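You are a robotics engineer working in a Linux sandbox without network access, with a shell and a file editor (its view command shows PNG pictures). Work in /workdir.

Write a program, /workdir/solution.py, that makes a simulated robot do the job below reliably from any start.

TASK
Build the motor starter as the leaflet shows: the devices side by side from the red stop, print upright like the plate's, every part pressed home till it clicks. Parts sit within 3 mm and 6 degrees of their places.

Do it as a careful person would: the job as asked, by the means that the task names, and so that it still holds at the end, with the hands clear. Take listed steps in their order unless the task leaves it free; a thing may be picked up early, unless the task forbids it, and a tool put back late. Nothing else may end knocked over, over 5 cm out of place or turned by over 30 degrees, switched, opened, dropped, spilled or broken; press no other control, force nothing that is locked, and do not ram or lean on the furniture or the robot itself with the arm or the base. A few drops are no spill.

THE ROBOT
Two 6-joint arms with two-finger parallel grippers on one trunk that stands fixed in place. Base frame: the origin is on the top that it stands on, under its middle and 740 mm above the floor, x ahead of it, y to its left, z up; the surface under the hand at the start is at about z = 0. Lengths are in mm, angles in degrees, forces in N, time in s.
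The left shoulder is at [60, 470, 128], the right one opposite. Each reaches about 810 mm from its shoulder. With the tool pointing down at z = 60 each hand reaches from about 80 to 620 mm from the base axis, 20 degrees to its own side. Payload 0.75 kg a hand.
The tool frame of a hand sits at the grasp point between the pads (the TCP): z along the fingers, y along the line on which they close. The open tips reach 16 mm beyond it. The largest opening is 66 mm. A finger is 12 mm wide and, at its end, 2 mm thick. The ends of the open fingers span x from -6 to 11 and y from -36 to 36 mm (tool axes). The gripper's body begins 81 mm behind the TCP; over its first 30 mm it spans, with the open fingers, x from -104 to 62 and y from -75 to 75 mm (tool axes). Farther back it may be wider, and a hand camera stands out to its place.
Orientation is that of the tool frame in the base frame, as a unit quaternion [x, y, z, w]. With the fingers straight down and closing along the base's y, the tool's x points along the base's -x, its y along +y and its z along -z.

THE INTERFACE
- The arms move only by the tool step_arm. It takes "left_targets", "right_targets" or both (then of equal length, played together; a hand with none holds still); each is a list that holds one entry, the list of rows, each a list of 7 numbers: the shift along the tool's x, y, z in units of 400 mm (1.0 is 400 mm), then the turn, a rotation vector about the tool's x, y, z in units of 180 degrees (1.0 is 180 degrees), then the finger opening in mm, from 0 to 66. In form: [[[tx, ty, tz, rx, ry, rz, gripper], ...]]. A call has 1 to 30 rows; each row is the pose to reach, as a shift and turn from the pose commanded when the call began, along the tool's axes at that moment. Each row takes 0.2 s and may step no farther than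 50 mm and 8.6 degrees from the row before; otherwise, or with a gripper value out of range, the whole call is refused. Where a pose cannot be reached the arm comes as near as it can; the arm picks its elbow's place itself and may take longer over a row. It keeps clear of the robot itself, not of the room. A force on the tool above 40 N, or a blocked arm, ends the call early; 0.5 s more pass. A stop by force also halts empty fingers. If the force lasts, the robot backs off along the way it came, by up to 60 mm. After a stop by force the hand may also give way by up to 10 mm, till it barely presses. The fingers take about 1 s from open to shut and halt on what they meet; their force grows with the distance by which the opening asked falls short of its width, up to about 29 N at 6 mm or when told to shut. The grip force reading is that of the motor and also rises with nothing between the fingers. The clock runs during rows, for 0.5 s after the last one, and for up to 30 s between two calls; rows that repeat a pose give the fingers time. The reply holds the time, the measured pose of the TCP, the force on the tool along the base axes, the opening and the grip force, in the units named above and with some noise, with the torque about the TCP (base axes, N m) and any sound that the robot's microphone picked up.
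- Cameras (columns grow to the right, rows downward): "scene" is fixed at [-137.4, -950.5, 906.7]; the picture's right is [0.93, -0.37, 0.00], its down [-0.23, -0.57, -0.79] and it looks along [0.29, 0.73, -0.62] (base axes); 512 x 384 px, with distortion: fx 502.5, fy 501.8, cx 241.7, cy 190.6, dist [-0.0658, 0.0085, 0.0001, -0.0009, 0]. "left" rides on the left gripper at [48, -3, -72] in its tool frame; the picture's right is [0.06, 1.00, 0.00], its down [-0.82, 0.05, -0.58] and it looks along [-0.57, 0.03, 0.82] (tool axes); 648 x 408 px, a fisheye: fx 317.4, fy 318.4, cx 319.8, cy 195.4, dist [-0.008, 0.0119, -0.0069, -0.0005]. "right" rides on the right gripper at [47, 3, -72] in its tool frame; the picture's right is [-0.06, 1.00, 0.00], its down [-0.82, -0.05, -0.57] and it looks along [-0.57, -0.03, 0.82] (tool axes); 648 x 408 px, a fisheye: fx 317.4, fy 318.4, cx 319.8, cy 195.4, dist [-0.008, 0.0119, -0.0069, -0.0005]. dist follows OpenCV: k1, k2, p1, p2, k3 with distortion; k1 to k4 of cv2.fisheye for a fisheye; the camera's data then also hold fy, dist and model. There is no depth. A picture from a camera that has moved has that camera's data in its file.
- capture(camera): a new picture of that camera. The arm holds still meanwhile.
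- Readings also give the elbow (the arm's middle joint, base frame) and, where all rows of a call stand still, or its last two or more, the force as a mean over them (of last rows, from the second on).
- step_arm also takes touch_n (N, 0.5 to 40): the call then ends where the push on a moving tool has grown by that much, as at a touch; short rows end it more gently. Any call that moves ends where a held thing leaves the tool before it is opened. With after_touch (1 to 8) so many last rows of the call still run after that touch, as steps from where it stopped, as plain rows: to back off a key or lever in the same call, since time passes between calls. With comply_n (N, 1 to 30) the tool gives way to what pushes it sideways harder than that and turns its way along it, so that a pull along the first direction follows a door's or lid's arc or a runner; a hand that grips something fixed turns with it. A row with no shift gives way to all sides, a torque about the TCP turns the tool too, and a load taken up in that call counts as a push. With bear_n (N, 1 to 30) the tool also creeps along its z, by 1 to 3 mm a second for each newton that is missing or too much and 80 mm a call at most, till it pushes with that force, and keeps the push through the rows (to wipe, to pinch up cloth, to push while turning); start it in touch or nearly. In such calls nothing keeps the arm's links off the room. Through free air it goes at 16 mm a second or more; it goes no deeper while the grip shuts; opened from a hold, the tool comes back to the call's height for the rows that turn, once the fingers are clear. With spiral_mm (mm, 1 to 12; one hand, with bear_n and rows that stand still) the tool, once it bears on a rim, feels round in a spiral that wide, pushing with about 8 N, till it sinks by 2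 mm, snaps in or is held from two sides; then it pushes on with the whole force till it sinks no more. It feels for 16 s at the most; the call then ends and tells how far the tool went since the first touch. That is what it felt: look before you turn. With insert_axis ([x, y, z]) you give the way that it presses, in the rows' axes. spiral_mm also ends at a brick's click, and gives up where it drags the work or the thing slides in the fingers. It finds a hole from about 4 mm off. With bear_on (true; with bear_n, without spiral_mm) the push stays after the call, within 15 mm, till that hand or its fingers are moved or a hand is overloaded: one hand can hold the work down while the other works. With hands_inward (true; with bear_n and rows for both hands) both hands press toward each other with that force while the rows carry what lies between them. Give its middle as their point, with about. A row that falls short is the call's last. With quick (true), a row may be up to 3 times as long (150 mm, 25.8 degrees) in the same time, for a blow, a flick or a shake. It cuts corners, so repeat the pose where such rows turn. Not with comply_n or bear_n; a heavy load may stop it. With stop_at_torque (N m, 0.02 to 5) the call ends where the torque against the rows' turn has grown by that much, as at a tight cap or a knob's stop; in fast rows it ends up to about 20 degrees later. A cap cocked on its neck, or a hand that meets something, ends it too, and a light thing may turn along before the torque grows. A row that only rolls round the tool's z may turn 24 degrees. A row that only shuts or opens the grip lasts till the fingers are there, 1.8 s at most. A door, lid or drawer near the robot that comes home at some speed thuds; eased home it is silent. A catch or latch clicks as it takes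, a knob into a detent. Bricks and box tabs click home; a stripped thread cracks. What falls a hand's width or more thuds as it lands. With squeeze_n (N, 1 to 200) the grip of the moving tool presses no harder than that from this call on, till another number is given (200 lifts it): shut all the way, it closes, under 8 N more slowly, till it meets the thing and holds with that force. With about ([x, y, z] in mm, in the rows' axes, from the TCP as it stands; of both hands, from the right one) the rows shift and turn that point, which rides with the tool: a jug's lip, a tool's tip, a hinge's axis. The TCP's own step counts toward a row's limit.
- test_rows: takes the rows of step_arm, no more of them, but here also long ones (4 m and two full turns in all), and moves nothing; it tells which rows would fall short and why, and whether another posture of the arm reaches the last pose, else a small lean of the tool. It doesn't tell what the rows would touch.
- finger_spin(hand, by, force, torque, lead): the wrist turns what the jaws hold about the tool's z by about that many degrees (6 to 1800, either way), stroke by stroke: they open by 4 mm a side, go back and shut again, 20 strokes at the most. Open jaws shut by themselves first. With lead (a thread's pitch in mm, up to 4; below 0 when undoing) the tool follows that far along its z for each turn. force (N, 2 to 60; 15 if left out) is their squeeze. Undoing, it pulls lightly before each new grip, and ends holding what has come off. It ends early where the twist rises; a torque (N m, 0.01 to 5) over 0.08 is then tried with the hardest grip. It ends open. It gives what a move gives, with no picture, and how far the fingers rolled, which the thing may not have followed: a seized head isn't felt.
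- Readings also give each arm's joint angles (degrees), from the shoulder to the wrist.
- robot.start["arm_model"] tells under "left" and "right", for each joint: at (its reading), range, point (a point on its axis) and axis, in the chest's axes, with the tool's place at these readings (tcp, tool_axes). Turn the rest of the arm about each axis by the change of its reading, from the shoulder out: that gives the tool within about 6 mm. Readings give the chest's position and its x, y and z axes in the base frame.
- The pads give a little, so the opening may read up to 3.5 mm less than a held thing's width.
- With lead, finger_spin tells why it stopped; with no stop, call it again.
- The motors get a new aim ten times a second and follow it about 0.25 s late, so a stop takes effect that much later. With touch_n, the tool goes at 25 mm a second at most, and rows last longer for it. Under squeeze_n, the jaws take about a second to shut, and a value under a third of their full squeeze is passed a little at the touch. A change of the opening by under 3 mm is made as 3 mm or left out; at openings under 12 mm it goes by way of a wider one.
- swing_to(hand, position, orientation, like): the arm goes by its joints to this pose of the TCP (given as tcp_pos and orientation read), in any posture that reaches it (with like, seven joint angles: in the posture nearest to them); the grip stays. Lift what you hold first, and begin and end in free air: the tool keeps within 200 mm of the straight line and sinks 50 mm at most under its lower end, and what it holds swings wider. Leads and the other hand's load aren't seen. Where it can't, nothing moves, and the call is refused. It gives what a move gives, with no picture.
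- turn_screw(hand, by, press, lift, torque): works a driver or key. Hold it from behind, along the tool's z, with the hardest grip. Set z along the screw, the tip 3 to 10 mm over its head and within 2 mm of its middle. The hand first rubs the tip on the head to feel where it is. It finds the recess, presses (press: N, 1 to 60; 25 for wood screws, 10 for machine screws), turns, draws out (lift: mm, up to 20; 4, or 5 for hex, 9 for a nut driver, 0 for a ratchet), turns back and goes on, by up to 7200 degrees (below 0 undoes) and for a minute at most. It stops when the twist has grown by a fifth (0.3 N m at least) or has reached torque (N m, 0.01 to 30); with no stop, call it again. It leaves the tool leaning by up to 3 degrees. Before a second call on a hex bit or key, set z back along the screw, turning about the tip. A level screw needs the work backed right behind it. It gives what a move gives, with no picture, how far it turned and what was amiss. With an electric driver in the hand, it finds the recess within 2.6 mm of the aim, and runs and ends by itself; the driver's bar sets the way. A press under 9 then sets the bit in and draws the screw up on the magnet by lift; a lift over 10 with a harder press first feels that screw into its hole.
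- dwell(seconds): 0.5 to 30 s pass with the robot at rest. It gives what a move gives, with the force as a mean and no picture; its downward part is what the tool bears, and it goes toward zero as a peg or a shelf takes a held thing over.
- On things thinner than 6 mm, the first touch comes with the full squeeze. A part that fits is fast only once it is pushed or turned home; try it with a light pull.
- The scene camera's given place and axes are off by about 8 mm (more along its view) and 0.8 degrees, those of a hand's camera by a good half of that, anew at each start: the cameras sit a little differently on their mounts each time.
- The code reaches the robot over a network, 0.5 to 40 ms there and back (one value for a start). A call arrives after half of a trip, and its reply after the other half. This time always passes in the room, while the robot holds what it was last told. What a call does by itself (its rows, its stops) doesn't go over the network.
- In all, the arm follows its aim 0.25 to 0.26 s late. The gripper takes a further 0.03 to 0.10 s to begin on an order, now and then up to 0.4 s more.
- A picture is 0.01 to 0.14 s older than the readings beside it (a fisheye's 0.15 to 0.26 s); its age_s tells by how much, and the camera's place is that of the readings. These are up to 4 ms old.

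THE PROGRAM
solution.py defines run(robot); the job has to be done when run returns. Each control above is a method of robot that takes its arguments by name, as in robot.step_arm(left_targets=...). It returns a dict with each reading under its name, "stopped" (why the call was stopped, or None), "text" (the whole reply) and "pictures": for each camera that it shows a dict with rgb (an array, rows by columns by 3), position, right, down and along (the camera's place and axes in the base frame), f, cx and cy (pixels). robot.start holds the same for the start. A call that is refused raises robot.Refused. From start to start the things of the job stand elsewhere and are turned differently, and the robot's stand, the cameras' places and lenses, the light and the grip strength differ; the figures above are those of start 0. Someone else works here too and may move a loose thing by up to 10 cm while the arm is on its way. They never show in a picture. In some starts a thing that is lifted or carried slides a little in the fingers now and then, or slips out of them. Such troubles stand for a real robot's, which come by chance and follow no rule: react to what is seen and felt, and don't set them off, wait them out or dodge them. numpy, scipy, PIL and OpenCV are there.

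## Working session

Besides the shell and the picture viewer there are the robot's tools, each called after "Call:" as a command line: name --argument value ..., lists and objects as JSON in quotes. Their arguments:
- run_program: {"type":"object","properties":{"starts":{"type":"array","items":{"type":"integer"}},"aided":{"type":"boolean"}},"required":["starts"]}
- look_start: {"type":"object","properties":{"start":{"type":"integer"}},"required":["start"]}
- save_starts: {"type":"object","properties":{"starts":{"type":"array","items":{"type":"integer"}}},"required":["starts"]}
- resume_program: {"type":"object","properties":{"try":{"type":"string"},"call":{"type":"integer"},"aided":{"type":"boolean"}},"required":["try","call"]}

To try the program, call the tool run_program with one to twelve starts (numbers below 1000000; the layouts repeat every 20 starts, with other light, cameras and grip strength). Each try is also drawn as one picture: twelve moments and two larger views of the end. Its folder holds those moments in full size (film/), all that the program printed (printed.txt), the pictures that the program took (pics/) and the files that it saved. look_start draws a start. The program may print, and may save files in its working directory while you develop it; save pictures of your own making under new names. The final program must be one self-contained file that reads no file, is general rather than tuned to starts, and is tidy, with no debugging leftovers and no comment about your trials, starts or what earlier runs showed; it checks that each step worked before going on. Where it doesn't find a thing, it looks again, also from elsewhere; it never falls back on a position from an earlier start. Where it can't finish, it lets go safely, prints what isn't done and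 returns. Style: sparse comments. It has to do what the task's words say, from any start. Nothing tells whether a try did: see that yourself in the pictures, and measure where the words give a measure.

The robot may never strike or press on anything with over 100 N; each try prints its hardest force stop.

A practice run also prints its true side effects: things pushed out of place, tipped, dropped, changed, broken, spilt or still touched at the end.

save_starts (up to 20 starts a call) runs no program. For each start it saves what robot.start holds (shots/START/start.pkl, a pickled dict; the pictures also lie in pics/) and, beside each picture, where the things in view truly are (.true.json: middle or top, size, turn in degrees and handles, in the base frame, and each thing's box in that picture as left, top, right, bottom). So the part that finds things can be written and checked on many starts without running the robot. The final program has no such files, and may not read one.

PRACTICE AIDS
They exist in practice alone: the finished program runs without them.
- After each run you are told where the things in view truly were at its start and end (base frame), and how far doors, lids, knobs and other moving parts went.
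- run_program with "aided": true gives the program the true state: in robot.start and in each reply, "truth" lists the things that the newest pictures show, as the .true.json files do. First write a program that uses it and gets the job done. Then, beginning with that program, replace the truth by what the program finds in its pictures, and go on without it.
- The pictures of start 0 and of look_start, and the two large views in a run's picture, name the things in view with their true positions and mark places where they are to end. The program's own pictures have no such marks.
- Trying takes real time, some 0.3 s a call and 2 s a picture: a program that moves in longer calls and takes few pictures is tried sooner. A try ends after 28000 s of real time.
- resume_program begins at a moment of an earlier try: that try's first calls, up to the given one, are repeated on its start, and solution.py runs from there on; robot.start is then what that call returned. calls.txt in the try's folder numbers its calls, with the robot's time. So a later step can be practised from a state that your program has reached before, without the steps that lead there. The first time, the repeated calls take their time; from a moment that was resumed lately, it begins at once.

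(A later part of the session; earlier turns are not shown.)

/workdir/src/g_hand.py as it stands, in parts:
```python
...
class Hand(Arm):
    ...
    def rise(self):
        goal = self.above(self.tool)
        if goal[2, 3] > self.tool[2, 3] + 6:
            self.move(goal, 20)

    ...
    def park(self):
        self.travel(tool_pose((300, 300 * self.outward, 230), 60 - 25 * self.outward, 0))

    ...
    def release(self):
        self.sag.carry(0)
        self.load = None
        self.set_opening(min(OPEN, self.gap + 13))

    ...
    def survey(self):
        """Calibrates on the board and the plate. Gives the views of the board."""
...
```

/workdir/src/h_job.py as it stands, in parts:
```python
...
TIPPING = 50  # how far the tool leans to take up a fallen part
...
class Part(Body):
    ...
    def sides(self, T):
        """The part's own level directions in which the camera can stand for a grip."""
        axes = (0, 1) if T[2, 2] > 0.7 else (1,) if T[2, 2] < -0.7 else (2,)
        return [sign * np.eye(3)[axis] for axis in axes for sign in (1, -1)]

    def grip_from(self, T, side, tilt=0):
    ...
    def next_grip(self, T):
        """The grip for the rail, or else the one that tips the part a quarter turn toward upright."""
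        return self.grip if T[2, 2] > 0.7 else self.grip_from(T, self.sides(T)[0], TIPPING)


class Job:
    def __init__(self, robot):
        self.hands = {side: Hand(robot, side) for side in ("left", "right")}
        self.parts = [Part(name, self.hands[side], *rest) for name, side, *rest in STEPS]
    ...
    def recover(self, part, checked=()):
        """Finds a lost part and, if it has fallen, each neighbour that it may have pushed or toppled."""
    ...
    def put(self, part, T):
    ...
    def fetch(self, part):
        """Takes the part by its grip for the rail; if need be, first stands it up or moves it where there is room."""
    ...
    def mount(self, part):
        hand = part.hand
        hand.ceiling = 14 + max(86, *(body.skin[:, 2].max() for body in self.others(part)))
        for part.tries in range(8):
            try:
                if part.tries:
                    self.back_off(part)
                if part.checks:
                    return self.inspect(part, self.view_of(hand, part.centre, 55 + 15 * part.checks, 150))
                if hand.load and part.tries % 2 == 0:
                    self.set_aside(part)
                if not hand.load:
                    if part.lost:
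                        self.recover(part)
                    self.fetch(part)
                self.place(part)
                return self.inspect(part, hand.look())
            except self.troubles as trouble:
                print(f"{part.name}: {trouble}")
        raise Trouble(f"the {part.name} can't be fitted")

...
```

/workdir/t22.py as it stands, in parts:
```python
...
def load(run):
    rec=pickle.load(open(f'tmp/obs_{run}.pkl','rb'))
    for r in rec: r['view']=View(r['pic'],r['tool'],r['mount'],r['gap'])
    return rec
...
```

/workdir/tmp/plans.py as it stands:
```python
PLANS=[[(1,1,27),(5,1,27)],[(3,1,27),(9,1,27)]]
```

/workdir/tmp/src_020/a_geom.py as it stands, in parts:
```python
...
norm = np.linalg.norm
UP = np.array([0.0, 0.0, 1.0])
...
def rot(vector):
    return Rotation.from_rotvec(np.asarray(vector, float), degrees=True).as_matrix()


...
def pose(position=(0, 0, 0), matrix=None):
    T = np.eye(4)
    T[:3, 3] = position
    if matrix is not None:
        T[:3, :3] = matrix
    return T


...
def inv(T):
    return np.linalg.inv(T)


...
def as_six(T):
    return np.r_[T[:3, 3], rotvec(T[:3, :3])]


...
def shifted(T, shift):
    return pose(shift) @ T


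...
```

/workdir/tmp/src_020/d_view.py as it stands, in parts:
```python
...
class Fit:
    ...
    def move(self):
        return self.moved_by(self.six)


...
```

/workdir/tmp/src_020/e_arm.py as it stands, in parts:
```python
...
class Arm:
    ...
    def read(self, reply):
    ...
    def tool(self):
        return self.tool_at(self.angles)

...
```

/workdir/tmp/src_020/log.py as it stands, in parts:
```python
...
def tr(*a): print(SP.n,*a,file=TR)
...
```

```bash
cd /workdir && cat src/g_hand.py src/e_arm.py src/c_parts.py; cat tmp/lean.py tmp/plans.py; cat mk.sh
```

```text
# ---------------------------------------------------------------- hands

TIP = 16.2
PADS = np.array([3.0, 0.0, 10.0])
HOUSING = np.vstack([grid(np.linspace(-104, 62, 9), np.linspace(-75, 75, 9), (-81, -130)),
                     grid((30, 52), (-20, 0, 20), -68)])


def hull(opening):
    """Points on the gripper, in the tool's axes."""
    depth, across, outer, side = grid(np.linspace(0, 96, 13), (0, 0.5, 1), (0, 1), (-1, 1)).T
    width, thickness = 9.7 + 0.56 * depth, np.minimum(2.3 + 0.43 * depth, 38)
    fingers = np.c_[8 + 0.2 * depth - across * width, side * (opening / 2 + outer * thickness), TIP - depth]
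    return np.vstack([fingers, HOUSING])


class Hand(Arm):
    """An arm with its camera, its load (in the tool's axes) and where it has seen the plate and its board."""

    def __init__(self, robot, side):
        super().__init__(robot, side)
        picture = robot.start["pictures"][side]
        axes = rot(rotvec(np.c_[picture["right"], picture["down"], picture["along"]]))
        self.mount = inv(self.reading) @ pose(picture["position"], axes)
        self.outward = 1 if side == "left" else -1
        self.sightings, self.places = [], {}
        self.load, self.support, self.ceiling = None, 1.0, 100.0

    def picture(self):
        return self.robot.capture(camera=self.side)["pictures"][self.side]

    def look(self):
        return View(self.picture(), self.tool, self.mount, self.gap)

    def aimed(self, spot, yaw, tilt, distance, lean):
        """The pose from which the camera has the spot at that distance, lean degrees off the tool's z."""
        T = tool_pose((0, 0, 0), yaw, tilt)
        sight = rot((0, -lean, 0))[:, 2]
        return shifted(T, spot - apply(T, self.mount[:3, 3] + distance * sight))

    def above(self, T):
        """T, raised till the hand and its load are over everything."""
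        points = np.vstack([hull(self.gap), self.load.skin]) if self.load else hull(self.gap)
        return self.eased(shifted(T, UP * max(0, self.ceiling - apply(T, points)[:, 2].min())))

    def rise(self):
        goal = self.above(self.tool)
        if goal[2, 3] > self.tool[2, 3] + 6:
            self.move(goal, 20)

    def travel(self, goal):
        self.rise()
        goal = self.above(goal)
        middle = self.tool_at(self.path(goal, [0.5])[0])
        if self.above(middle)[2, 3] > middle[2, 3] + 10:  # the hand or its load dips while it turns
            self.move(self.above(middle))
        self.move(goal)

    def park(self):
        self.travel(tool_pose((300, 300 * self.outward, 230), 60 - 25 * self.outward, 0))

    def reaches(self, goal, opening, margin):
        """Whether the arm gets down to goal with margin mm to spare from its own base."""
        inward = (self.chain.points[0] - goal[:3, 3]) * (1, 1, 0)
        try:
            path = self.path(self.above(goal), np.linspace(0.2, 1, 5))
            last = self.angles_for(shifted(goal, margin * inward / norm(inward)), path[-1])
        except Trouble:
            return False
        return "every row" in self.robot.test_rows(**self.rows([*path, last], opening))["text"]

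    def floor(self, x, y):
        for name, shape in (("board", BOARD), ("plate", PLATE)):
            if (np.abs(apply(inv(self.places[name]), (x, y, 0))) < shape.size / 2)[:2].all():
                return shape.hi[0, 2]
        return 0.0

    def look_at_load(self):
        view = self.look()
        self.support, self.load.T = in_hand(view, self.load.shape, self.load.T, self.support)
        if self.support < 0.25:
            raise Trouble("it doesn't show between the fingers")
        return view

    def release(self):
        self.sag.carry(0)
        self.load = None
        self.set_opening(min(OPEN, self.gap + 13))

    def sight(self, name, shape, shot, around):
        """Fits the board or the plate in a picture, and the joints' offsets to all that was seen so far."""
        picture, angles = shot
        view = View(picture, self.tool_at(angles), self.mount, self.gap)
        _, body = search([view], Body(shape, self.places.get(name, around)), [], 70, np.arange(-12, 13, 3), 5)
        fit = Fit(view, [body], [], body.T, (10, 10, 10, 3, 3, 3), (12, 6, 3))
        if fit.support > 0.42:
            self.sightings.append((name, angles, view.tool, fit))
            self.places = calibrate(self, self.sightings)
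        return fit.support > 0.42

    def shoot(self, *aim):
        self.travel(self.aimed(*aim))
        return self.picture(), self.angles

    def survey(self):
        """Calibrates on the board and the plate. Gives the views of the board."""
        board, plate = np.array([295, 305 * self.outward, 0]), np.array([265, 30 * self.outward, 0])
        shots = [self.shoot(board, *aim) for aim in ((0, 24, 330, 29), (-50, 20, 300, 27), (90, 15, 320, 27))]
        self.mount = mount_from_fingers([View(picture, self.tool, self.mount, self.gap) for picture, _ in shots])
        seen = sum(self.sight("board", BOARD, shot, flat(*board, -90)) for shot in shots)
        for yaw in (45, -20):
            if seen < 2:
                seen += self.sight("board", BOARD, self.shoot(board, yaw, 20, 340, 27), flat(*board, -90))
        seen = 0
        for yaw, distance in ((90, 230), (0, 290), (45, 260), (70, 280)):
            if seen < 2:
                seen += self.sight("plate", PLATE, self.shoot(plate, yaw, 0, distance, 20), flat(265, -25, 0, -90))
        if len(self.places) < 2:
            raise Trouble(f"the {self.side} camera doesn't find its board and the plate")
        return [View(picture, self.tool_at(angles), self.mount, self.gap) for picture, angles in shots]


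# ---------------------------------------------------------------- arms

JOINTS = [0, 1, 3, 4, 5, 6]
FRICTION = np.array([0.33, 0.6, 0.44, 0.12, 0.11, 0.23])  # degrees by which a sliding joint trails its aim
STIFFNESS = np.array([1.2, 4.4, 3.9, 1.4, 0.7, 0.3])  # N m per degree
SCATTER = np.array([0.1, 0.16, 0.25, 0.1, 0.16, 0.15])
UNITS = np.array([400, 400, 400, 180, 180, 180])
SMOOTH = [1, 3, 4, 5]  # the joints that can make small steps
OPEN = 66.0


class Trouble(Exception):
    pass


class Chain:
    """An arm's joints, from the robot's own model."""

    def __init__(self, model, chest):
        self.at, self.range = np.array(model["at"])[JOINTS], np.array(model["range"])[JOINTS]
        self.points, axes = np.array(model["point"])[JOINTS] + chest, np.array(model["axis"])[JOINTS]
        self.axes = axes / norm(axes, axis=1)[:, None]
        self.tool = pose(np.add(model["tcp"], chest), rot(rotvec(np.transpose(model["tool_axes"]))))

    def forward(self, angles):
        """The tool's pose and its slopes against the joints."""
        T, axes, points = np.eye(4), [], []
        for axis, point, turn in zip(self.axes, self.points, rot(self.axes * (angles - self.at)[:, None])):
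            axes.append(T[:3, :3] @ axis)
            points.append(apply(T, point))
            T = T @ pose(point - turn @ point, turn)
        T = T @ self.tool
        return T, np.vstack([np.radians(np.cross(axes, T[:3, 3] - np.array(points))).T, np.transpose(axes)])

    def solve(self, goal, angles):
        for _ in range(50):
            T, slopes = self.forward(angles)
            miss = apart(goal, T)
            if np.abs(miss).max() < 0.002:
                angles = wrap(angles)
                inside = (angles > self.range[:, 0] + 2) & (angles < self.range[:, 1] - 2)
                return angles if inside.all() else None
            step = np.linalg.solve(slopes.T @ slopes + 1e-5 * np.eye(6), slopes.T @ miss)
            angles = angles + step * min(1, 15 / np.abs(step).max())
        return None


class Sag:
    """How far the joints rest from their aims, learnt on the way. The state holds each joint's own share, the
    weights that the arm and its load hang on them, and the error in the pose that is believed to be commanded."""

    def __init__(self, chain):
        self.chain = chain
        self.state = np.r_[0, 0.35, -0.1, 0, 0.4, 0, -1, 0.8, 3.3, 0.016, 0, np.zeros(6)]
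        self.doubt = np.diag(np.r_[np.full(6, 0.25), 2, 1, 2, 0.01, 0, 3, 3, 3, 0.7, 0.7, 0.7] ** 2)

    def terms(self, angles):
        T, slopes = self.chain.forward(angles)
        points = np.array([[0, 0, 0], [100, 0, 0], [0, 0, -186], [0, 0, 30]]) @ T[:3, :3].T
        levers = np.degrees(slopes[2] + np.radians(np.cross(slopes[3:].T, points[:, None])[..., 2])) / -1000 / STIFFNESS
        return np.c_[np.eye(6), levers[:3].T, np.eye(6)[1] * angles[1], levers[3], inv(slopes)]

    def at(self, angles):
        return self.terms(angles) @ self.state

    def carry(self, weight):
        self.state[10], self.doubt[10], self.doubt[:, 10] = weight, 0, 0
        self.doubt[10, 10] = (0.3 * weight) ** 2

    def lose_track(self):
        self.doubt[11:, 11:] += np.diag([6, 6, 6, 1.5, 1.5, 1.5]) ** 2

    def learn(self, angles, surprise, joints):
        """Gives the shift and turn by which the commanded pose has to be corrected."""
        self.doubt[:6, :6] += 0.05 ** 2 * np.eye(6)
        terms = self.terms(angles)[joints]
        gain = self.doubt @ terms.T @ inv(terms @ self.doubt @ terms.T + np.diag(SCATTER[joints] ** 2))
        self.state += gain @ surprise[joints]
        self.doubt -= gain @ terms @ self.doubt
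        correction, self.state[11:] = self.state[11:].copy(), 0
        return correction


class Arm:
    """Moves one tool to true poses: allows for the joints' offsets, their sag and their friction."""

    def __init__(self, robot, side):
        self.robot, self.side = robot, side
        self.chain = Chain(robot.start["arm_model"][side], np.array(robot.start["chest position"]))
        self.errors, self.sag = np.zeros(9), Sag(self.chain)
        self.opening, self.clicked, self.popped = OPEN, False, False
        self.read(robot.start)
        self.aim = self.angles - self.sag.at(self.angles)
        self.command = self.chain.forward(self.aim)[0]

    def read(self, reply):
        self.stopped = reply.get("stopped")
        for sound in re.findall("snap|click|pop", str(reply.get("heard"))):
            self.clicked = sound != "pop"
            self.popped |= sound == "pop"
        self.gap = reply[self.side + "_finger_gap"]
        self.reading = pose(reply[self.side + "_tcp_pos"],
                            Rotation.from_quat(reply[self.side + "_orientation"]).as_matrix())
        rounded = np.array(reply[self.side + "_joint angles"])[JOINTS]
        T, slopes = self.chain.forward(rounded)
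        self.angles = rounded + np.linalg.solve(slopes.T @ slopes + 3 * np.eye(6), slopes.T @ apart(self.reading, T))

    def tool_at(self, angles, errors=None):
        errors = self.errors if errors is None else errors
        return shifted(self.chain.forward(angles + errors[:6])[0], errors[6:])

    @property
    def tool(self):
        return self.tool_at(self.angles)

    def angles_for(self, goal, near=None):
        near = self.angles if near is None else near
        angles = self.chain.solve(shifted(goal, -self.errors[6:]), near + self.errors[:6])
        if angles is None:
            raise Trouble("out of reach")
        return angles - self.errors[:6]

    def eased(self, goal):
        """The goal, leant toward the shoulder as far as it takes to keep the elbow bent."""
        out = np.r_[(goal[:3, 3] - self.chain.points[0])[:2], 0]
        for lean in range(0, 25, 2):
            T = turned(goal, goal[:3, 3], lean * np.cross(out / norm(out), UP))
            angles = self.chain.solve(T, self.angles + self.errors[:6])
            if angles is not None and angles[2] > 42:
                break
        return T

    def slopes_at(self, point):
        """How a point given in the tool's axes shifts, and how the tool turns, with each joint."""
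        T, slopes = self.chain.forward(self.angles + self.errors[:6])
        slopes[:3] += np.radians(np.cross(slopes[3:].T, T[:3, :3] @ point)).T
        return slopes

    def rows(self, aims, opening):
        steps = [as_six(inv(self.command) @ self.chain.forward(aim)[0]) for aim in aims]
        for before, step in zip(steps, steps[1:]):
            if before[3:] @ step[3:] < -90 ** 2:  # past half a turn
                step[3:] *= 1 - 360 / norm(step[3:])
        return {self.side + "_targets": [[[*map(float, step / UNITS), float(opening)] for step in steps]]}

    def send(self, aims):
        self.read(self.robot.step_arm(**self.rows(aims, self.opening)))
        self.aim = self.angles if self.stopped else aims[-1]
        self.command = self.chain.forward(self.aim)[0]
        if self.stopped:
            self.sag.lose_track()
            raise Trouble(self.stopped)

    def follow(self, path, free=True):
        """Leads each joint along the path by its friction and lets it rest at the end. A free way teaches the sag."""
        before = self.angles
        steps = np.diff([before, *path], axis=0)
        leads = FRICTION * np.where(np.abs(steps) > 0.01 * np.abs(steps).max(1, keepdims=True), np.sign(steps), 0)
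        aims = path - np.array([self.sag.at(angles) for angles in path])
        self.send([*(aims + leads), aims[-1] + leads[-1], aims[-1] + leads[-1], aims[-1]])
        if free:
            way = np.sign(leads[-1])
            slid = (way * (path[-1] - before) > 0.1) | (way * (path[-1] - path[len(path) // 3]) > 0.5)
            correction = self.sag.learn(self.angles, self.angles - path[-1], np.flatnonzero(slid))
            self.command = pose(self.command[:3, 3] + correction[:3], rot(correction[3:]) @ self.command[:3, :3])

    def path(self, goal, shares):
        """Joint angles along a straight line to goal, turning the way that the joints' ranges allow."""
        start, way, path = self.tool[:3, 3], self.angles_for(goal) - self.angles, []
        for share in shares:
            near = self.angles + share * way
            path.append(self.angles_for(pose(start + share * (goal[:3, 3] - start), self.tool_at(near)[:3, :3]), near))

    def move(self, goal, step=28.0):
        """Goes straight to goal, step mm a row at most."""
        poses = [self.tool_at(angles) for angles in self.path(goal, np.linspace(0, 1, 5))]
        ways = np.array([apart(b, a) for a, b in zip(poses, poses[1:])])
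        count = 4 * max(norm(ways[:, :3], axis=1).max() / step, norm(ways[:, 3:], axis=1).max() / 5.5)
        if count > 23:
            self.move(poses[2], step)
            return self.move(goal, step)
        steps = np.r_[0.5, np.ones(max(0, int(count) - 1)), 0.7, 0.45, 0.25, 0.1]
        self.follow(self.path(goal, np.cumsum(steps) / steps.sum()))

    def miss(self, goal, point):
        return apply(goal, point) - apply(self.tool, point)

    def ease(self, goal, point, free=True):
        """Brings a point of the tool to where it would be at goal with the shoulder and the wrist alone."""
        turn = np.zeros(6)
        wanted = np.r_[self.miss(goal, point), apart(goal, self.tool)[5]]
        slopes = self.slopes_at(point)[[0, 1, 2, 5]][:, SMOOTH]
        turn[SMOOTH] = np.linalg.solve(slopes.T @ slopes + 0.02 * np.eye(4), slopes.T @ wanted)
        turn[np.abs(turn) < 0.06] = 0
        self.follow(self.angles + np.outer([0.25, 0.5, 0.75, 0.92, 1], turn), free)

    def trim(self, goal, point, across=0.6, height=2.0):
        for _ in range(4):
            miss = self.miss(goal, point)
            if norm(miss[:2]) < across and abs(miss[2]) < height:
                return
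            self.ease(shifted(goal, (0, 0, -miss[2] if abs(miss[2]) < height else 0)), point)

    def bear(self, force, point):
        """Pushes with about that force (base axes) at a point of the tool, by leading each joint as its load asks."""
        load = np.degrees(self.slopes_at(point)[:3].T @ force) / 1000 / STIFFNESS
        aim = self.angles - self.sag.at(self.angles) + load + FRICTION * np.sign(load) * (0, 1, 0, 0, 0, 0)
        self.send([*np.linspace(self.aim, aim, 5)[1:], aim, aim])

    def set_opening(self, opening):
        self.opening = float(opening)
        self.read(self.robot.step_arm(**{self.side + "_targets": [[[0.0] * 6 + [self.opening]] * 3]}))


# ---------------------------------------------------------------- the kit
# Each thing's own axes: x along the rail away from the red stop, y up its print, z up from its foot.

GREY, PALE, WHITE, BLACK = (132, 135, 144), (180, 180, 182), (222, 222, 224), (54, 54, 58)
BLUE, GREEN, YELLOW, BEIGE = (50, 84, 165), (54, 132, 74), (198, 172, 62), (168, 154, 122)
ORANGE, RED, STEEL, JET = (205, 109, 52), (180, 52, 46), (175, 176, 178), (42, 42, 45)


def device(width, length, shoulder, colour, nose=None, bevel=0.8):
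    boxes = [box(width, length, 6, shoulder, colour, bevel=bevel)]
    boxes += [box(width, length / 2 - 19.1, 0, 6, colour, y=side * (length / 4 + 9.55), bevel=1.2) for side in (-1, 1)]
    return boxes + ([box(width, nose[0], shoulder, nose[1], colour, bevel=bevel)] if nose else [])


def pocket(width, length, floor, colour, play):
    return [wall for side in (-1, 1)
            for wall in (box(2.35, length, floor, floor + 4, colour, x=side * (width / 2 + play)),
                         box(width, 2.35, floor, floor + 4, colour, y=side * (length / 2 + play)))]


def heads(columns, y, z, radius):
    return [(x, side * y, z, radius) for x in columns for side in (-1, 1)]


def terminal(colour, band=False):
    prints = [box(12, 10, 12, 46.1, YELLOW)] if band else []
    return Shape(device(12, 50, 30, colour, (38, 46), 0.5), prints, heads([0], 11.1, 46.1, 3.9))


SHAPES = {
    "circuit breaker": Shape(device(52, 80, 42, PALE, (45, 64), 0) + [box(48, 7.6, 64, 72, BLACK, y=-8, bevel=0.8)],
                             [box(50.4, 12.5, 64, 64, WHITE, y=15.8)], heads([-17.6, 0, 17.6], 31.3, 43.5, 2.7)),
    "fuse holder": Shape(device(18, 80, 42, GREY, (45, 64), 0.6) + pocket(12, 30, 64, GREY, 1.65),
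                         rings=heads([0], 31.2, 43.5, 2.7)),
    "contactor": Shape(device(45, 80, 42, BLACK, (45, 64)) + pocket(30.5, 36.5, 64, BLACK, 2),
                       rings=heads([-15, 0, 15], 31.4, 43.8, 2.7)),
    "timer": Shape(device(18, 80, 42, BLUE, (45, 64)), [box(15.2, 11.3, 64, 64, WHITE, y=15.2)],
                   heads([0], 31.2, 43.2, 2.8) + [(0, -6, 65.6, 6.9)]),
    "relay socket": Shape(device(28, 58, 32, JET) + pocket(21, 28.4, 32, JET, 1.95),
                          rings=heads([-8.1, 0, 8.1], 23.6, 32.8, 2.6)),
    "grey terminal": terminal(GREY),
    "blue terminal": terminal(BLUE),
    "earth terminal": terminal(GREEN, band=True),
    "end stop": Shape(device(14, 46, 32, BEIGE, bevel=0.5) + pocket(8, 27.8, 32, BEIGE, 1.7)),
    "fuse carrier": Shape([box(12, 30, 0, 22, GREEN, bevel=1.05)],
                          [box(0, 20.2, 9.2, 12.3, (110, 145, 120), x=side * 6) for side in (-1, 1)]),
    "auxiliary block": Shape([box(30, 36, 0, 24, GREY, bevel=0.9)], [box(7.8, 7.8, 24, 24, RED)],
                             heads([-7, 7], 12.1, 25.2, 2.2)),
    "relay": Shape([box(21, 28, 0, 34, ORANGE, bevel=1)], [box(7.6, 9.6, 34, 34, (61, 51, 46))]),
    "marker": Shape([box(8, 28, 0, 22, YELLOW, bevel=0.95)], [box(6, 22.4, 22.2, 22.2, WHITE)]),
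}
BOARD = Shape([box(240, 280, 0, 8, (54, 81, 128))], [box(121, 12, 8, 8, WHITE, y=-130.6)], step=8)
PLATE = Shape([box(300, 136, 0, 12, STEEL), box(11.5, 45.6, 12, 47.6, RED, x=-126.3)]
              + [box(276, 4.9, 18.5, 19.5, STEEL, y=side * 15.05) for side in (-1, 1)],
              [box(290.5, 14.2, 12, 12, WHITE, y=-54.2)]
              + [box(1.6, 12, 12, 12, WHITE, x, -54.2) for x in (-119, -66.8, -48.4, -3, 15.2, 121)],
              [(x, 0, 13.3, 3.2) for x in (-100, 0, 100)] + [(-126.3, 0, 48.5, 2.6)], step=6)

def build(self):
    self.survey(); y=self.parts[0].centre
    plan=PLANS[int(y[0]*100)%len(PLANS)]; H=None
    for i,sg,ang in plan:
        p=self.parts[i]
        if H and H is not p.hand: H.park()
        H=p.hand; H.ceiling=100
        try:
            if p.lost: self.recover(p)
            self.fetch(p); w=p.shape.size[0]*sg
            H.move(shifted(p.T,6*UP)@inv(H.load.T),10)
            H.move(p.T@pose((w/2,0,4),rot((0,ang*sg,0)))@pose((-w/2,0,0))@inv(H.load.T),10)
            H.release(); H.move(H.tool@pose(-45*UP),15); H.rise(); p.lost=True
            tr('PRINT LEANT',p.name)
            self.mount(p)
        except Trouble as t: tr('PRINT trouble',p.name,t)
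Job.build=build
PLANS=[[(1,1,27),(5,1,27)],[(3,1,27),(9,1,27)]]
#!/bin/bash
# usage: mk.sh extra files... ; concatenates src + extras into solution.py
cd /workdir; cat "$@" > solution.py; python3 -c "compile(open('solution.py').read(),'s','exec')"
```

```bash
cd /workdir && python3 - <<'E'
s=open('src/h_job.py').read()
s=s.replace('''        return self.grip if T[2, 2] > 0.7 else self.grip_from(T, self.sides(T)[0], TIPPING)
''','''        return self.grip if T[2, 2] > 0.7 else self.grip_from(T, self.sides(T)[0], TIPPING)

    def held_askew(self):
        off = as_six(self.hand.load.T @ self.grip.T)
        return norm(off[:3]) > 12 or norm(off[3:]) > 20
''')
s=s.replace("if hand.load and part.tries % 2 == 0:","if hand.load and (part.tries % 2 == 0 or part.held_askew()):")
open('src/h_job.py','w').write(s)
E
cat src/log.py | head -70; sed -n 1,111p src/b_shape.py
```

```text
import pickle, time, functools
np.set_printoptions(precision=1,suppress=True,linewidth=200)
TR=open('trace.txt','w',buffering=1)
def tr(*a): print(SP.n,*a,file=TR)
class Spy:
    def __init__(s,r): s.r=r; s.log=[]; s.start=r.start; s.Refused=r.Refused; s.truth={}; s.n=0; s.t=0
    def __getattr__(s,k):
        def f(**kw):
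            s.n+=1
            rep=getattr(s.r,k)(**kw); s.log.append((k,kw,rep)); s.t=rep.get('t',s.t)
            if k=='capture': s.truth=rep.get('truth',[])
            if rep.get('heard') or rep.get('stopped'): tr('   >>',rep.get('heard'),rep.get('stopped'))
            if k=='test_rows' and 'every' not in rep['text']: tr('   test',rep['text'][:150])
            return rep
        return f
    def save(s): pickle.dump((s.start,s.log),open('log.pkl','wb'))
def near_truth(name,c):
    t=[t for t in SP.truth if name.split()[-1] in t['name'].split()[-1] and (not 'terminal' in name or name==t['name'])]
    if not t: return None
    t=min(t,key=lambda t:norm(np.subtract(t['centre'],c))); return t['centre'],t['yaw'],t['tilt']
def spy(cls,name,after):
    f=getattr(cls,name)
    def g(self,*a,**k):
        r=f(self,*a,**k); after(self,r,*a); return r
    setattr(cls,name,g)
def before(cls,name,fn):
    f=getattr(cls,name)
    def g(self,*a,**k):
        fn(self,*a); return f(self,*a,**k)
    setattr(cls,name,g)
_so=judge; LS=[0]
def judge(*a): r=_so(*a); LS[0]=r[0]; return r
_bo=best_of
def best_of(m): r=_bo(m); LS[0]=r[0]; return r
_Fit=Fit; LF=[None]
def Fit(*a): LF[0]=_Fit(*a); return LF[0]
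spy(Part,'seen_at',lambda p,r,T:tr(' seen',p.name,'%.2f'%LS[0],p.centre,rotvec(p.T[:3,:3]),near_truth(p.name,p.centre)))
spy(Job,'observe',lambda j,r,p:tr('  obs',r,'held',as_six(p.grip.T@p.hand.load.T),'%.2f'%p.hand.support,'plate',LF[0].six,'%.2f'%LF[0].support,near_truth(p.name,(p.hand.tool@p.hand.load.T)[:3,3])))
spy(Job,'inspect',lambda j,r,p,v:tr(' DONE',p.name,LF[0].six,'%.2f'%LS[0],'nominal y',-25-p.seat[0,3],near_truth(p.name,p.centre),'t',SP.t))
spy(Job,'match_near',lambda j,r,p,v,s,re:tr(' match',re,'%.2f'%r[0],r[1] and (r[1].centre,rotvec(r[1].T[:3,:3])),near_truth(p.name,s)))
spy(Arm,'bear',lambda h,r,f,pt:tr('   bear',-f[2],apply(h.tool,pt),SP.log[-1][2].get(h.side+'_mean force')))
spy(Hand,'survey',lambda h,r:tr(h.side,h.errors,len(h.sightings),h.places['plate'][:2,3]))
before(Job,'take',lambda j,p,g:tr('TAKE',p.name,'std' if g is p.grip else as_six(g.T)))
before(Job,'put',lambda j,p,T:tr('PUT',p.name,as_six(T)))
before(Job,'find',lambda j,p:tr('FIND',p.name,None if p.T is None else p.centre))
_print=print
def print(*a,**k):
    if not k: tr('PRINT',*a); a=(SP.n,*[str(x)[:110] for x in a])
    _print(*a,**k)
ONLY=None
_build=Job.build
def build(self):
    if ONLY is None: return _build(self)
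    self.survey()
    for a,b in zip([ONLY[0],*ONLY],ONLY):
        if self.parts[a].hand is not self.parts[b].hand: self.parts[a].hand.park()
        self.mount(self.parts[b])
Job.build=build
_run=run
def run(robot):
    global SP
    SP=Spy(robot); t0=time.process_time()
    try: _run(SP)
    finally: SP.save(); _print('calls',SP.n,'t',SP.t,'cpu',round(time.process_time()-t0))


# ---------------------------------------------------------------- shapes

def box(width, length, z0, z1, colour, x=0.0, y=0.0, bevel=0.0):
    return (x - width / 2, y - length / 2, z0), (x + width / 2, y + length / 2, z1), colour, bevel


class Shape:
    """A union of boxes with flat prints and round heads on it; holds pieces of its edges and spots on its skin."""

    def __init__(self, boxes, prints=(), rings=(), step=4.0):
        self.lo, self.hi, colours, self.bevels = (np.array(v, float) for v in zip(*boxes, *prints))
        self.solids = len(boxes)
        self.size = self.hi.max(0) - self.lo.min(0)
        self.centre = self.lo.min(0) + self.size / 2
        pieces = [self.edge_pieces(i, axis, step) for i in range(len(self.lo)) for axis in range(3)]
        for x, y, z, radius in rings:
            angle = np.linspace(0, 2 * np.pi, 7)
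            circle = np.c_[x + radius * 1.1 * np.cos(angle), y + radius * 1.1 * np.sin(angle), np.full(7, z)]
            pieces.append(np.stack([circle[:-1], circle[1:]], 1))
        pieces = np.concatenate(pieces)
        _, first = np.unique(np.round(pieces.mean(1) * 5 + 0.13), axis=0, return_index=True)
        self.edges = pieces[np.sort(first)]
        faces = [self.face_spots(i, axis, side, step) for i, axis, side in np.ndindex(len(self.lo), 3, 2)]
        spots, normals, owners = (np.concatenate(v) for v in zip(*faces))
        keep = ~self.inside(spots + normals)
        for x, y, z, radius in rings:
            keep &= norm(spots - (x, y, z), axis=1) > radius + 1
        for i in range(self.solids, len(self.lo)):
            keep &= (owners >= i) | ((spots < self.lo[i] - 1) | (spots > self.hi[i] + 1)).any(1)
        self.spots, self.normals, self.colours = spots[keep], normals[keep], colours[owners[keep]]
        self.patches = (self.colours[:, None] == np.unique(colours, axis=0)).all(2)
        self.symmetric = np.allclose(sorted(self.lo[:, 1]), sorted(-self.hi[:, 1]))

    def inside(self, points):
        return ((points[:, None] > self.lo[:self.solids]) & (points[:, None] < self.hi[:self.solids])).all(2).any(1)

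    def face_spots(self, i, axis, side, step):
        lo, hi = self.lo[i], self.hi[i]
        ticks = [np.linspace(a, b, 2 * round((b - a) / step - 0.1) + 1)[1::2] for a, b in zip(lo, hi)]
        ticks[axis] = [(lo, hi)[side][axis]]
        spots = np.stack(np.meshgrid(*ticks), -1).reshape(-1, 3)
        return spots, np.tile(np.eye(3)[axis] * (2 * side - 1), (len(spots), 1)), np.full(len(spots), i)

    def edge_pieces(self, i, axis, step):
        lo, hi = self.lo[i], self.hi[i]
        length = hi[axis] - lo[axis]
        if length < 2:
            return np.zeros((0, 2, 3))
        ticks = np.linspace(lo[axis] + 0.5, hi[axis] - 0.5, max(1, round(length / step)) + 1)
        along, u, v = np.roll(np.eye(3), -axis, 0)
        line = np.stack([ticks[:-1], ticks[1:]], 1)[..., None] * along
        corners = [(u * (lo, hi)[a] + v * (lo, hi)[b], u * (1 - 2 * a), v * (1 - 2 * b)) for a, b in np.ndindex(2, 2)]
        pieces = []
        for corner, first, second in corners:
            edge = line + corner
            around = sum(self.inside(edge.mean(1) + 0.3 * (a * u + b * v)) for a in (-1, 1) for b in (-1, 1))
            if i >= self.solids:
                pieces.append(edge)
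            else:
                pieces += [edge[around == 3], *(edge[around == 1] + self.bevels[i] * way for way in (first, second))]
        return np.concatenate(pieces)

    def hits(self, origin, points):
        """For rays from origin to points: the share of the way at which each first meets the shape."""
        direction = points - origin
        direction = np.where(np.abs(direction) < 1e-9, 1e-9, direction)[:, None]
        inset = self.bevels[:self.solids, None] / 2
        lo, hi = self.lo[:self.solids] + inset, self.hi[:self.solids] - inset
        a, b = (lo - origin) / direction, (hi - origin) / direction
        enter, leave = np.minimum(a, b).max(2), np.maximum(a, b).min(2)
        return np.where((enter < leave) & (leave > 0), enter, np.inf).min(1)

    def distance(self, points):
        """From the nearest of the points to the shape."""
        beyond = np.maximum(self.lo[:self.solids] - points[:, None], points[:, None] - self.hi[:self.solids])
        return norm(np.maximum(beyond, 0), axis=2).min()

    def stood(self, matrix, x, y, floor):
        """The pose in which the shape, turned so, stands on the floor with its centre over x, y."""
        return pose(np.array([x, y, floor + np.abs(matrix[2]) @ self.size / 2]) - matrix @ self.centre, matrix)

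    def rests(self, fallen):
        """The ways in which it can stand, or lie or lean when it has fallen, 12 degrees apart."""
        ends = (0,) if self.symmetric else (0, 180)
        sides = [rot((0, lean, 0)) @ rot((0, 0, end + quarter)) for end in ends
                 for lean, quarter in ((90, 90), (90, 0), (66, 0), (44, 0), (22, 0))]
        faces = [rot((0, 180, 0)), *sides] if fallen else [np.eye(3)]
        return [rot(yaw * UP) @ face for face in faces
                for yaw in range(0, 180 if self.symmetric and abs(face[2, 2]) > 0.99 else 360, 12)]


class Body:
    def __init__(self, shape, T=None):
        self.shape, self.T = shape, T

    @property
    def centre(self):
        return apply(self.T, self.shape.centre)

    @property
    def skin(self):
        return apply(self.T, self.shape.spots)

    def distance(self, points):
        return self.shape.distance(apply(inv(self.T), points))

    def overlaps(self, other):
        small, large = sorted((self, other), key=lambda body: body.shape.size.prod())
        return large.distance(small.centre + 0.6 * (small.skin[::3] - small.centre)) == 0
```

```bash
cd /workdir && cat > tmp/lean.py <<'E'

_place=Job.place; _inspect=Job.inspect
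def place(self,p):
    if not p.plugs_in: return _place(self,p)
    self.put(p,p.T)
def inspect(self,p,v):
    if not p.plugs_in: return _inspect(self,p,v)
    tr('PRINT UPRIGHT',p.name)
Job.place=place; Job.inspect=inspect
def build(self):
    self.survey(); y=self.parts[0].centre
    plan=PLANS[int(y[0]*100)%len(PLANS)]; H=None
    for i,sg,ang in plan:
        p=self.parts[i]
        if H and H is not p.hand: H.park()
        H=p.hand; H.ceiling=100
        try:
            if p.lost: self.recover(p)
            self.fetch(p); w=p.shape.size[0]*sg
            H.move(shifted(p.T,6*UP)@inv(H.load.T),10)
            H.move(p.T@pose((w/2,0,4),rot((0,ang*sg,0)))@pose((-w/2,0,0))@inv(H.load.T),10)
            H.release(); H.move(H.tool@pose(-45*UP),15); H.rise(); p.lost=True
            tr('PRINT LEANT',p.name)
            self.mount(p)
        except Trouble as t: tr('PRINT trouble',p.name,t)
Job.build=build
E
echo "PLANS=[[(11,1,40),(14,1,32),(10,1,35)],[(3,1,27),(9,1,27),(13,1,42)]]" > tmp/plans.py; ./mk.sh src/[a-h]_*.py src/log.py tmp/lean.py tmp/plans.py; cat sm.py
```

```text
import sys,re,glob
for d in sorted(glob.glob(f'/workdir/runs/{sys.argv[1]}_*'),key=lambda d:int(d.split('start')[1])):
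    L=open(d+'/trace.txt').read().splitlines(); print('==',d.split('/')[-1],'done',sum(' DONE ' in l for l in L),'snaps',sum('>> snap' in l for l in L),'presses',sum('bear 6.0' in l for l in L))
    for l in L:
        if ' DONE ' in l:
            m=re.search(r'DONE (.*?) \[(.*?)\] ([\d.]+) nominal y (\S+) \(\[(.*?)\], (\S+), (\d+)\)',l)
            if not m: continue
            c=[float(v) for v in m[5].split(',')]
            if abs(c[0]-270)>1 or (abs(c[1]-float(m[4]))>2 and 'grey' not in l) or int(m[7])>3 or abs(abs(float(m[6]))-90)>1 or float(m[3])<0.3: print('  ',l[:150])
        elif re.search(r'PRINT|FIND|PUT| match ',l) and 'Every part' not in l or ('>>' in l and '>> snap None' not in l): print('  ',l[:170])
    import pickle
    st,log=pickle.load(open(d+'/log.pkl','rb')); last={}
    for k,kw,r in log:
        for t in r.get('truth',[]) if k=='capture' else []: last[t['name']]=t
    print('   last tilts',{n:(t['tilt'],t['centre'][1]) for n,t in last.items() if t['tilt']>1})
```

Call:
run_program --starts '[2,3,4,6,7,8]' --aided true

```text
start 2: the program ran to its end; ended at 617 s after 257 calls; force stops 0; side effects: none; picture: runs/023_start2/film.png
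truly, at the start (base frame, mm): circuit breaker middle [253.0, 336.0, 44.0], turned -86.0 degrees; fuse holder middle [254.0, 261.0, 43.0], turned -93.0 degrees; rail contactor middle [255.0, 190.0, 42.0], turned -87.0 degrees; blue timer middle [383.0, 349.0, 42.0], turned -91.0 degrees; relay socket middle [384.0, 287.0, 27.0], turned -84.0 degrees; grey terminal middle [208.0, -249.0, 31.0], turned -85.0 degrees; grey terminal middle [210.0, -301.0, 31.0], turned -92.0 degrees; grey terminal middle [212.0, -353.0, 31.0], turned -86.0 degrees; blue terminal middle [214.0, -407.0, 31.0], turned -90.0 degrees; earth terminal middle [293.0, -245.0, 31.0], turned -83.0 degrees; end stop middle [295.0, -300.0, 27.0], turned -85.0 degrees; fuse carrier middle [297.0, -360.0, 19.0], turned -84.0 degrees; auxiliary block middle [385.0, 205.0, 20.0], turned -85.0 degrees; orange relay middle [377.0, -272.0, 25.0], turned -84.0 degrees; yellow marker middle [380.0, -357.0, 19.0], turned -84.0 degrees; switchgear kit board middle [322.0, 267.0, 4.0], turned -89.0 degrees
truly, at the end (base frame, mm): circuit breaker middle [253.0, 336.0, 44.0], turned -86.0 degrees; fuse holder middle [254.0, 261.0, 43.0], turned -93.0 degrees; rail contactor middle [255.0, 190.0, 42.0], turned -87.0 degrees; blue timer middle [270.0, -30.0, 47.0], turned -90.0 degrees; relay socket middle [384.0, 286.0, 27.0], turned -85.0 degrees; grey terminal middle [208.0, -249.0, 31.0], turned -85.0 degrees; grey terminal middle [210.0, -301.0, 31.0], turned -92.0 degrees; grey terminal middle [212.0, -353.0, 31.0], turned -86.0 degrees; blue terminal middle [214.0, -407.0, 31.0], turned -90.0 degrees; earth terminal middle [270.0, -125.0, 36.0], turned -90.0 degrees; end stop middle [296.0, -324.0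, 15.0], turned -16.0 degrees; fuse carrier middle [297.0, -360.0, 19.0], turned -84.0 degrees; auxiliary block middle [385.0, 205.0, 20.0], turned -85.0 degrees; orange relay middle [380.0, -321.0, 25.0], turned -84.0 degrees; yellow marker middle [380.0, -357.0, 19.0], turned -84.0 degrees; switchgear kit board middle [322.0, 267.0, 4.0], turned -89.0 degrees
257 Not done: circuit breaker, fuse holder, contactor, relay socket, grey terminal, grey terminal, grey terminal, 
calls 257 t 617.1 cpu 250

start 3: the program ran to its end; ended at 545 s after 239 calls; force stops 0; side effects: none; picture: runs/023_start3/film.png
truly, at the start (base frame, mm): circuit breaker middle [243.0, 337.0, 44.0], turned -83.0 degrees; fuse holder middle [248.0, 262.0, 43.0], turned -90.0 degrees; rail contactor middle [253.0, 191.0, 42.0], turned -84.0 degrees; blue timer middle [372.0, 357.0, 42.0], turned -88.0 degrees; relay socket middle [376.0, 295.0, 27.0], turned -81.0 degrees; grey terminal middle [213.0, -244.0, 31.0], turned -90.0 degrees; grey terminal middle [210.0, -296.0, 31.0], turned -97.0 degrees; grey terminal middle [208.0, -347.0, 31.0], turned -91.0 degrees; blue terminal middle [205.0, -401.0, 31.0], turned -95.0 degrees; earth terminal middle [298.0, -248.0, 31.0], turned -88.0 degrees; end stop middle [295.0, -303.0, 27.0], turned -90.0 degrees; fuse carrier middle [292.0, -363.0, 19.0], turned -89.0 degrees; auxiliary block middle [382.0, 213.0, 20.0], turned -82.0 degrees; orange relay middle [379.0, -282.0, 25.0], turned -89.0 degrees; yellow marker middle [375.0, -367.0, 19.0], turned -89.0 degrees; mounting plate middle [270.0, -25.0, 24.0], turned -90.0 degrees
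truly, at the end (base frame, mm): circuit breaker middle [243.0, 337.0, 44.0], turned -83.0 degrees; fuse holder middle [248.0, 262.0, 43.0], turned -90.0 degrees; rail contactor middle [253.0, 191.0, 42.0], turned -84.0 degrees; blue timer middle [372.0, 357.0, 42.0], turned -88.0 degrees; relay socket middle [376.0, 295.0, 27.0], turned -81.0 degrees; grey terminal middle [213.0, -244.0, 31.0], turned -90.0 degrees; grey terminal middle [210.0, -295.0, 31.0], turned -97.0 degrees; grey terminal middle [208.0, -347.0, 31.0], turned -91.0 degrees; blue terminal middle [205.0, -401.0, 31.0], turned -95.0 degrees; earth terminal middle [298.0, -248.0, 31.0], turned -88.0 degrees; end stop middle [270.0, -138.0, 32.0], turned -90.0 degrees; fuse carrier middle [338.0, -362.0, 19.0], turned -178.0 degrees; auxiliary block middle [382.0, 213.0, 20.0], turned -82.0 degrees; orange relay middle [379.0, -282.0, 25.0], turned -89.0 degrees; yellow marker middle [379.0, -363.0, 19.0], turned -177.0 degrees; terminal kit board middle [289.0, -328.0, 4.0], turned -93.0 degrees
239 Not done: circuit breaker, fuse holder, contactor, timer, relay socket, grey terminal, grey terminal, grey ter
calls 239 t 545.4 cpu 115

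start 4: the program ran to its end; ended at 530 s after 199 calls; force stops 1, the hardest at 40 N; side effects: none; picture: runs/023_start4/film.png
truly, at the start (base frame, mm): circuit breaker middle [218.0, 341.0, 44.0], turned -83.0 degrees; fuse holder middle [223.0, 266.0, 43.0], turned -90.0 degrees; rail contactor middle [228.0, 195.0, 42.0], turned -84.0 degrees; blue timer middle [347.0, 361.0, 42.0], turned -88.0 degrees; relay socket middle [351.0, 300.0, 27.0], turned -81.0 degrees; grey terminal middle [224.0, -253.0, 31.0], turned -83.0 degrees; grey terminal middle [228.0, -305.0, 31.0], turned -90.0 degrees; grey terminal middle [232.0, -357.0, 31.0], turned -84.0 degrees; blue terminal middle [236.0, -410.0, 31.0], turned -88.0 degrees; earth terminal middle [309.0, -247.0, 31.0], turned -81.0 degrees; end stop middle [313.0, -302.0, 27.0], turned -83.0 degrees; fuse carrier middle [318.0, -361.0, 19.0], turned -82.0 degrees; auxiliary block middle [357.0, 218.0, 20.0], turned -82.0 degrees; orange relay middle [394.0, -271.0, 25.0], turned -82.0 degrees; yellow marker middle [400.0, -355.0, 19.0], turned -82.0 degrees; mounting plate middle [270.0, -25.0, 24.0], turned -90.0 degrees
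truly, at the end (base frame, mm): circuit breaker middle [218.0, 341.0, 44.0], turned -83.0 degrees; fuse holder middle [223.0, 266.0, 43.0], turned -90.0 degrees; rail contactor middle [228.0, 195.0, 42.0], turned -84.0 degrees; blue timer middle [270.0, -32.0, 47.0], turned -90.0 degrees; relay socket middle [351.0, 298.0, 27.0], turned -82.0 degrees; grey terminal middle [225.0, -253.0, 31.0], turned -83.0 degrees; grey terminal middle [228.0, -305.0, 31.0], turned -90.0 degrees; grey terminal middle [232.0, -356.0, 31.0], turned -84.0 degrees; blue terminal middle [236.0, -410.0, 31.0], turned -88.0 degrees; earth terminal middle [270.0, -125.0, 36.0], turned -90.0 degrees; end stop middle [315.0, -322.0, 15.0], turned -13.0 degrees; fuse carrier middle [318.0, -361.0, 19.0], turned -82.0 degrees; auxiliary block middle [357.0, 218.0, 20.0], turned -82.0 degrees; orange relay middle [414.0, -328.0, 25.0], turned -86.0 degrees; yellow marker middle [400.0, -355.0, 19.0], turned -82.0 degrees; terminal kit board middle [310.0, -327.0, 4.0], turned -86.0 degrees
135 earth terminal: stopped in row 6 (right hand): the force on the tool passed its limit at 40 N (the readings ar
199 Not done: circuit breaker, fuse holder, contactor, relay socket, grey terminal, grey terminal, grey terminal, 
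calls 199 t 530.1 cpu 255

start 6: the program ran to its end; ended at 408 s after 164 calls; force stops 0; side effects: none; picture: runs/023_start6/film.png
truly, at the start (base frame, mm): circuit breaker middle [250.0, 349.0, 44.0], turned -90.0 degrees; fuse holder middle [246.0, 274.0, 43.0], turned -97.0 degrees; rail contactor middle [243.0, 204.0, 42.0], turned -91.0 degrees; blue timer middle [381.0, 355.0, 42.0], turned -95.0 degrees; relay socket middle [378.0, 293.0, 27.0], turned -88.0 degrees; grey terminal middle [230.0, -253.0, 31.0], turned -83.0 degrees; grey terminal middle [233.0, -305.0, 31.0], turned -90.0 degrees; grey terminal middle [237.0, -357.0, 31.0], turned -84.0 degrees; blue terminal middle [240.0, -410.0, 31.0], turned -88.0 degrees; earth terminal middle [314.0, -247.0, 31.0], turned -81.0 degrees; end stop middle [318.0, -302.0, 27.0], turned -83.0 degrees; fuse carrier middle [322.0, -362.0, 19.0], turned -82.0 degrees; auxiliary block middle [373.0, 211.0, 20.0], turned -89.0 degrees; orange relay middle [399.0, -271.0, 25.0], turned -82.0 degrees; yellow marker middle [405.0, -356.0, 19.0], turned -82.0 degrees; mounting plate middle [270.0, -25.0, 24.0], turned -90.0 degrees
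truly, at the end (base frame, mm): circuit breaker middle [250.0, 349.0, 44.0], turned -90.0 degrees; fuse holder middle [246.0, 274.0, 43.0], turned -97.0 degrees; rail contactor middle [243.0, 204.0, 42.0], turned -91.0 degrees; blue timer middle [381.0, 355.0, 42.0], turned -95.0 degrees; relay socket middle [378.0, 293.0, 27.0], turned -88.0 degrees; grey terminal middle [230.0, -253.0, 31.0], turned -83.0 degrees; grey terminal middle [233.0, -305.0, 31.0], turned -90.0 degrees; grey terminal middle [237.0, -357.0, 31.0], turned -84.0 degrees; blue terminal middle [240.0, -410.0, 31.0], turned -88.0 degrees; earth terminal middle [314.0, -247.0, 31.0], turned -81.0 degrees; end stop middle [270.0, -138.0, 32.0], turned -90.0 degrees; fuse carrier middle [379.0, -415.0, 19.0], turned -77.0 degrees; auxiliary block middle [373.0, 211.0, 20.0], turned -89.0 degrees; orange relay middle [399.0, -271.0, 25.0], turned -82.0 degrees; yellow marker middle [362.0, -362.0, 19.0], turned -173.0 degrees; switchgear kit board middle [315.0, 276.0, 4.0], turned -93.0 degrees
164 Not done: circuit breaker, fuse holder, contactor, timer, relay socket, grey terminal, grey terminal, grey ter
calls 164 t 408.0 cpu 103

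start 7: the program ran to its end; ended at 774 s after 339 calls; force stops 0; side effects: none; picture: runs/023_start7/film.png
truly, at the start (base frame, mm): circuit breaker middle [210.0, 345.0, 44.0], turned -80.0 degrees; fuse holder middle [219.0, 270.0, 43.0], turned -87.0 degrees; rail contactor middle [228.0, 200.0, 42.0], turned -81.0 degrees; blue timer middle [337.0, 373.0, 42.0], turned -85.0 degrees; relay socket middle [345.0, 311.0, 27.0], turned -78.0 degrees; grey terminal middle [240.0, -255.0, 31.0], turned -88.0 degrees; grey terminal middle [239.0, -307.0, 31.0], turned -95.0 degrees; grey terminal middle [238.0, -359.0, 31.0], turned -89.0 degrees; blue terminal middle [238.0, -413.0, 31.0], turned -93.0 degrees; earth terminal middle [325.0, -257.0, 31.0], turned -86.0 degrees; end stop middle [324.0, -312.0, 27.0], turned -88.0 degrees; fuse carrier middle [323.0, -372.0, 19.0], turned -87.0 degrees; auxiliary block middle [356.0, 230.0, 20.0], turned -79.0 degrees; orange relay middle [407.0, -288.0, 25.0], turned -87.0 degrees; yellow marker middle [406.0, -373.0, 19.0], turned -87.0 degrees; mounting plate middle [270.0, -25.0, 24.0], turned -90.0 degrees
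truly, at the end (base frame, mm): circuit breaker middle [210.0, 345.0, 44.0], turned -80.0 degrees; fuse holder middle [219.0, 270.0, 43.0], turned -87.0 degrees; rail contactor middle [228.0, 200.0, 42.0], turned -81.0 degrees; blue timer middle [270.0, -31.0, 47.0], turned -90.0 degrees; relay socket middle [346.0, 308.0, 27.0], turned -79.0 degrees; grey terminal middle [240.0, -255.0, 31.0], turned -88.0 degrees; grey terminal middle [239.0, -307.0, 31.0], turned -95.0 degrees; grey terminal middle [238.0, -359.0, 31.0], turned -89.0 degrees; blue terminal middle [238.0, -413.0, 31.0], turned -93.0 degrees; earth terminal middle [270.0, -125.0, 36.0], turned -90.0 degrees; end stop middle [327.0, -337.0, 15.0], turned 9.0 degrees; fuse carrier middle [323.0, -372.0, 19.0], turned -87.0 degrees; auxiliary block middle [356.0, 230.0, 20.0], turned -79.0 degrees; orange relay middle [365.0, -409.0, 25.0], turned 92.0 degrees; yellow marker middle [406.0, -373.0, 19.0], turned -87.0 degrees; terminal kit board middle [319.0, -337.0, 4.0], turned -91.0 degrees
101 timer: it doesn't click
136 timer: it doesn't click
339 Not done: circuit breaker, fuse holder, contactor, relay socket, grey terminal, grey terminal, grey terminal, 
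calls 339 t 773.5 cpu 245

start 8: the program ran to its end; ended at 555 s after 218 calls; force stops 0; side effects: none; picture: runs/023_start8/film.png
truly, at the start (base frame, mm): circuit breaker middle [225.0, 350.0, 44.0], turned -84.0 degrees; fuse holder middle [229.0, 275.0, 43.0], turned -91.0 degrees; rail contactor middle [233.0, 204.0, 42.0], turned -85.0 degrees; blue timer middle [354.0, 369.0, 42.0], turned -89.0 degrees; relay socket middle [358.0, 307.0, 27.0], turned -82.0 degrees; grey terminal middle [218.0, -256.0, 31.0], turned -96.0 degrees; grey terminal middle [210.0, -308.0, 31.0], turned -103.0 degrees; grey terminal middle [201.0, -359.0, 31.0], turned -97.0 degrees; blue terminal middle [193.0, -412.0, 31.0], turned -101.0 degrees; earth terminal middle [302.0, -270.0, 31.0], turned -94.0 degrees; end stop middle [293.0, -324.0, 27.0], turned -96.0 degrees; fuse carrier middle [284.0, -384.0, 19.0], turned -95.0 degrees; auxiliary block middle [362.0, 225.0, 20.0], turned -83.0 degrees; orange relay middle [379.0, -313.0, 25.0], turned -95.0 degrees; yellow marker middle [366.0, -397.0, 19.0], turned -95.0 degrees; mounting plate middle [270.0, -25.0, 24.0], turned -90.0 degrees
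truly, at the end (base frame, mm): circuit breaker middle [225.0, 350.0, 44.0], turned -84.0 degrees; fuse holder middle [229.0, 275.0, 43.0], turned -91.0 degrees; rail contactor middle [233.0, 204.0, 42.0], turned -85.0 degrees; blue timer middle [270.0, -32.0, 47.0], turned -90.0 degrees; relay socket middle [357.0, 305.0, 27.0], turned -83.0 degrees; grey terminal middle [218.0, -256.0, 31.0], turned -96.0 degrees; grey terminal middle [210.0, -308.0, 31.0], turned -103.0 degrees; grey terminal middle [201.0, -359.0, 31.0], turned -97.0 degrees; blue terminal middle [193.0, -412.0, 31.0], turned -101.0 degrees; earth terminal middle [270.0, -125.0, 36.0], turned -90.0 degrees; end stop middle [291.0, -341.0, 15.0], turned -42.0 degrees; fuse carrier middle [284.0, -384.0, 19.0], turned -95.0 degrees; auxiliary block middle [362.0, 225.0, 20.0], turned -83.0 degrees; orange relay middle [379.0, -324.0, 25.0], turned -97.0 degrees; yellow marker middle [366.0, -397.0, 19.0], turned -95.0 degrees; switchgear kit board middle [297.0, 284.0, 4.0], turned -87.0 degrees
218 Not done: circuit breaker, fuse holder, contactor, relay socket, grey terminal, grey terminal, grey terminal, 
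calls 218 t 554.8 cpu 246
```

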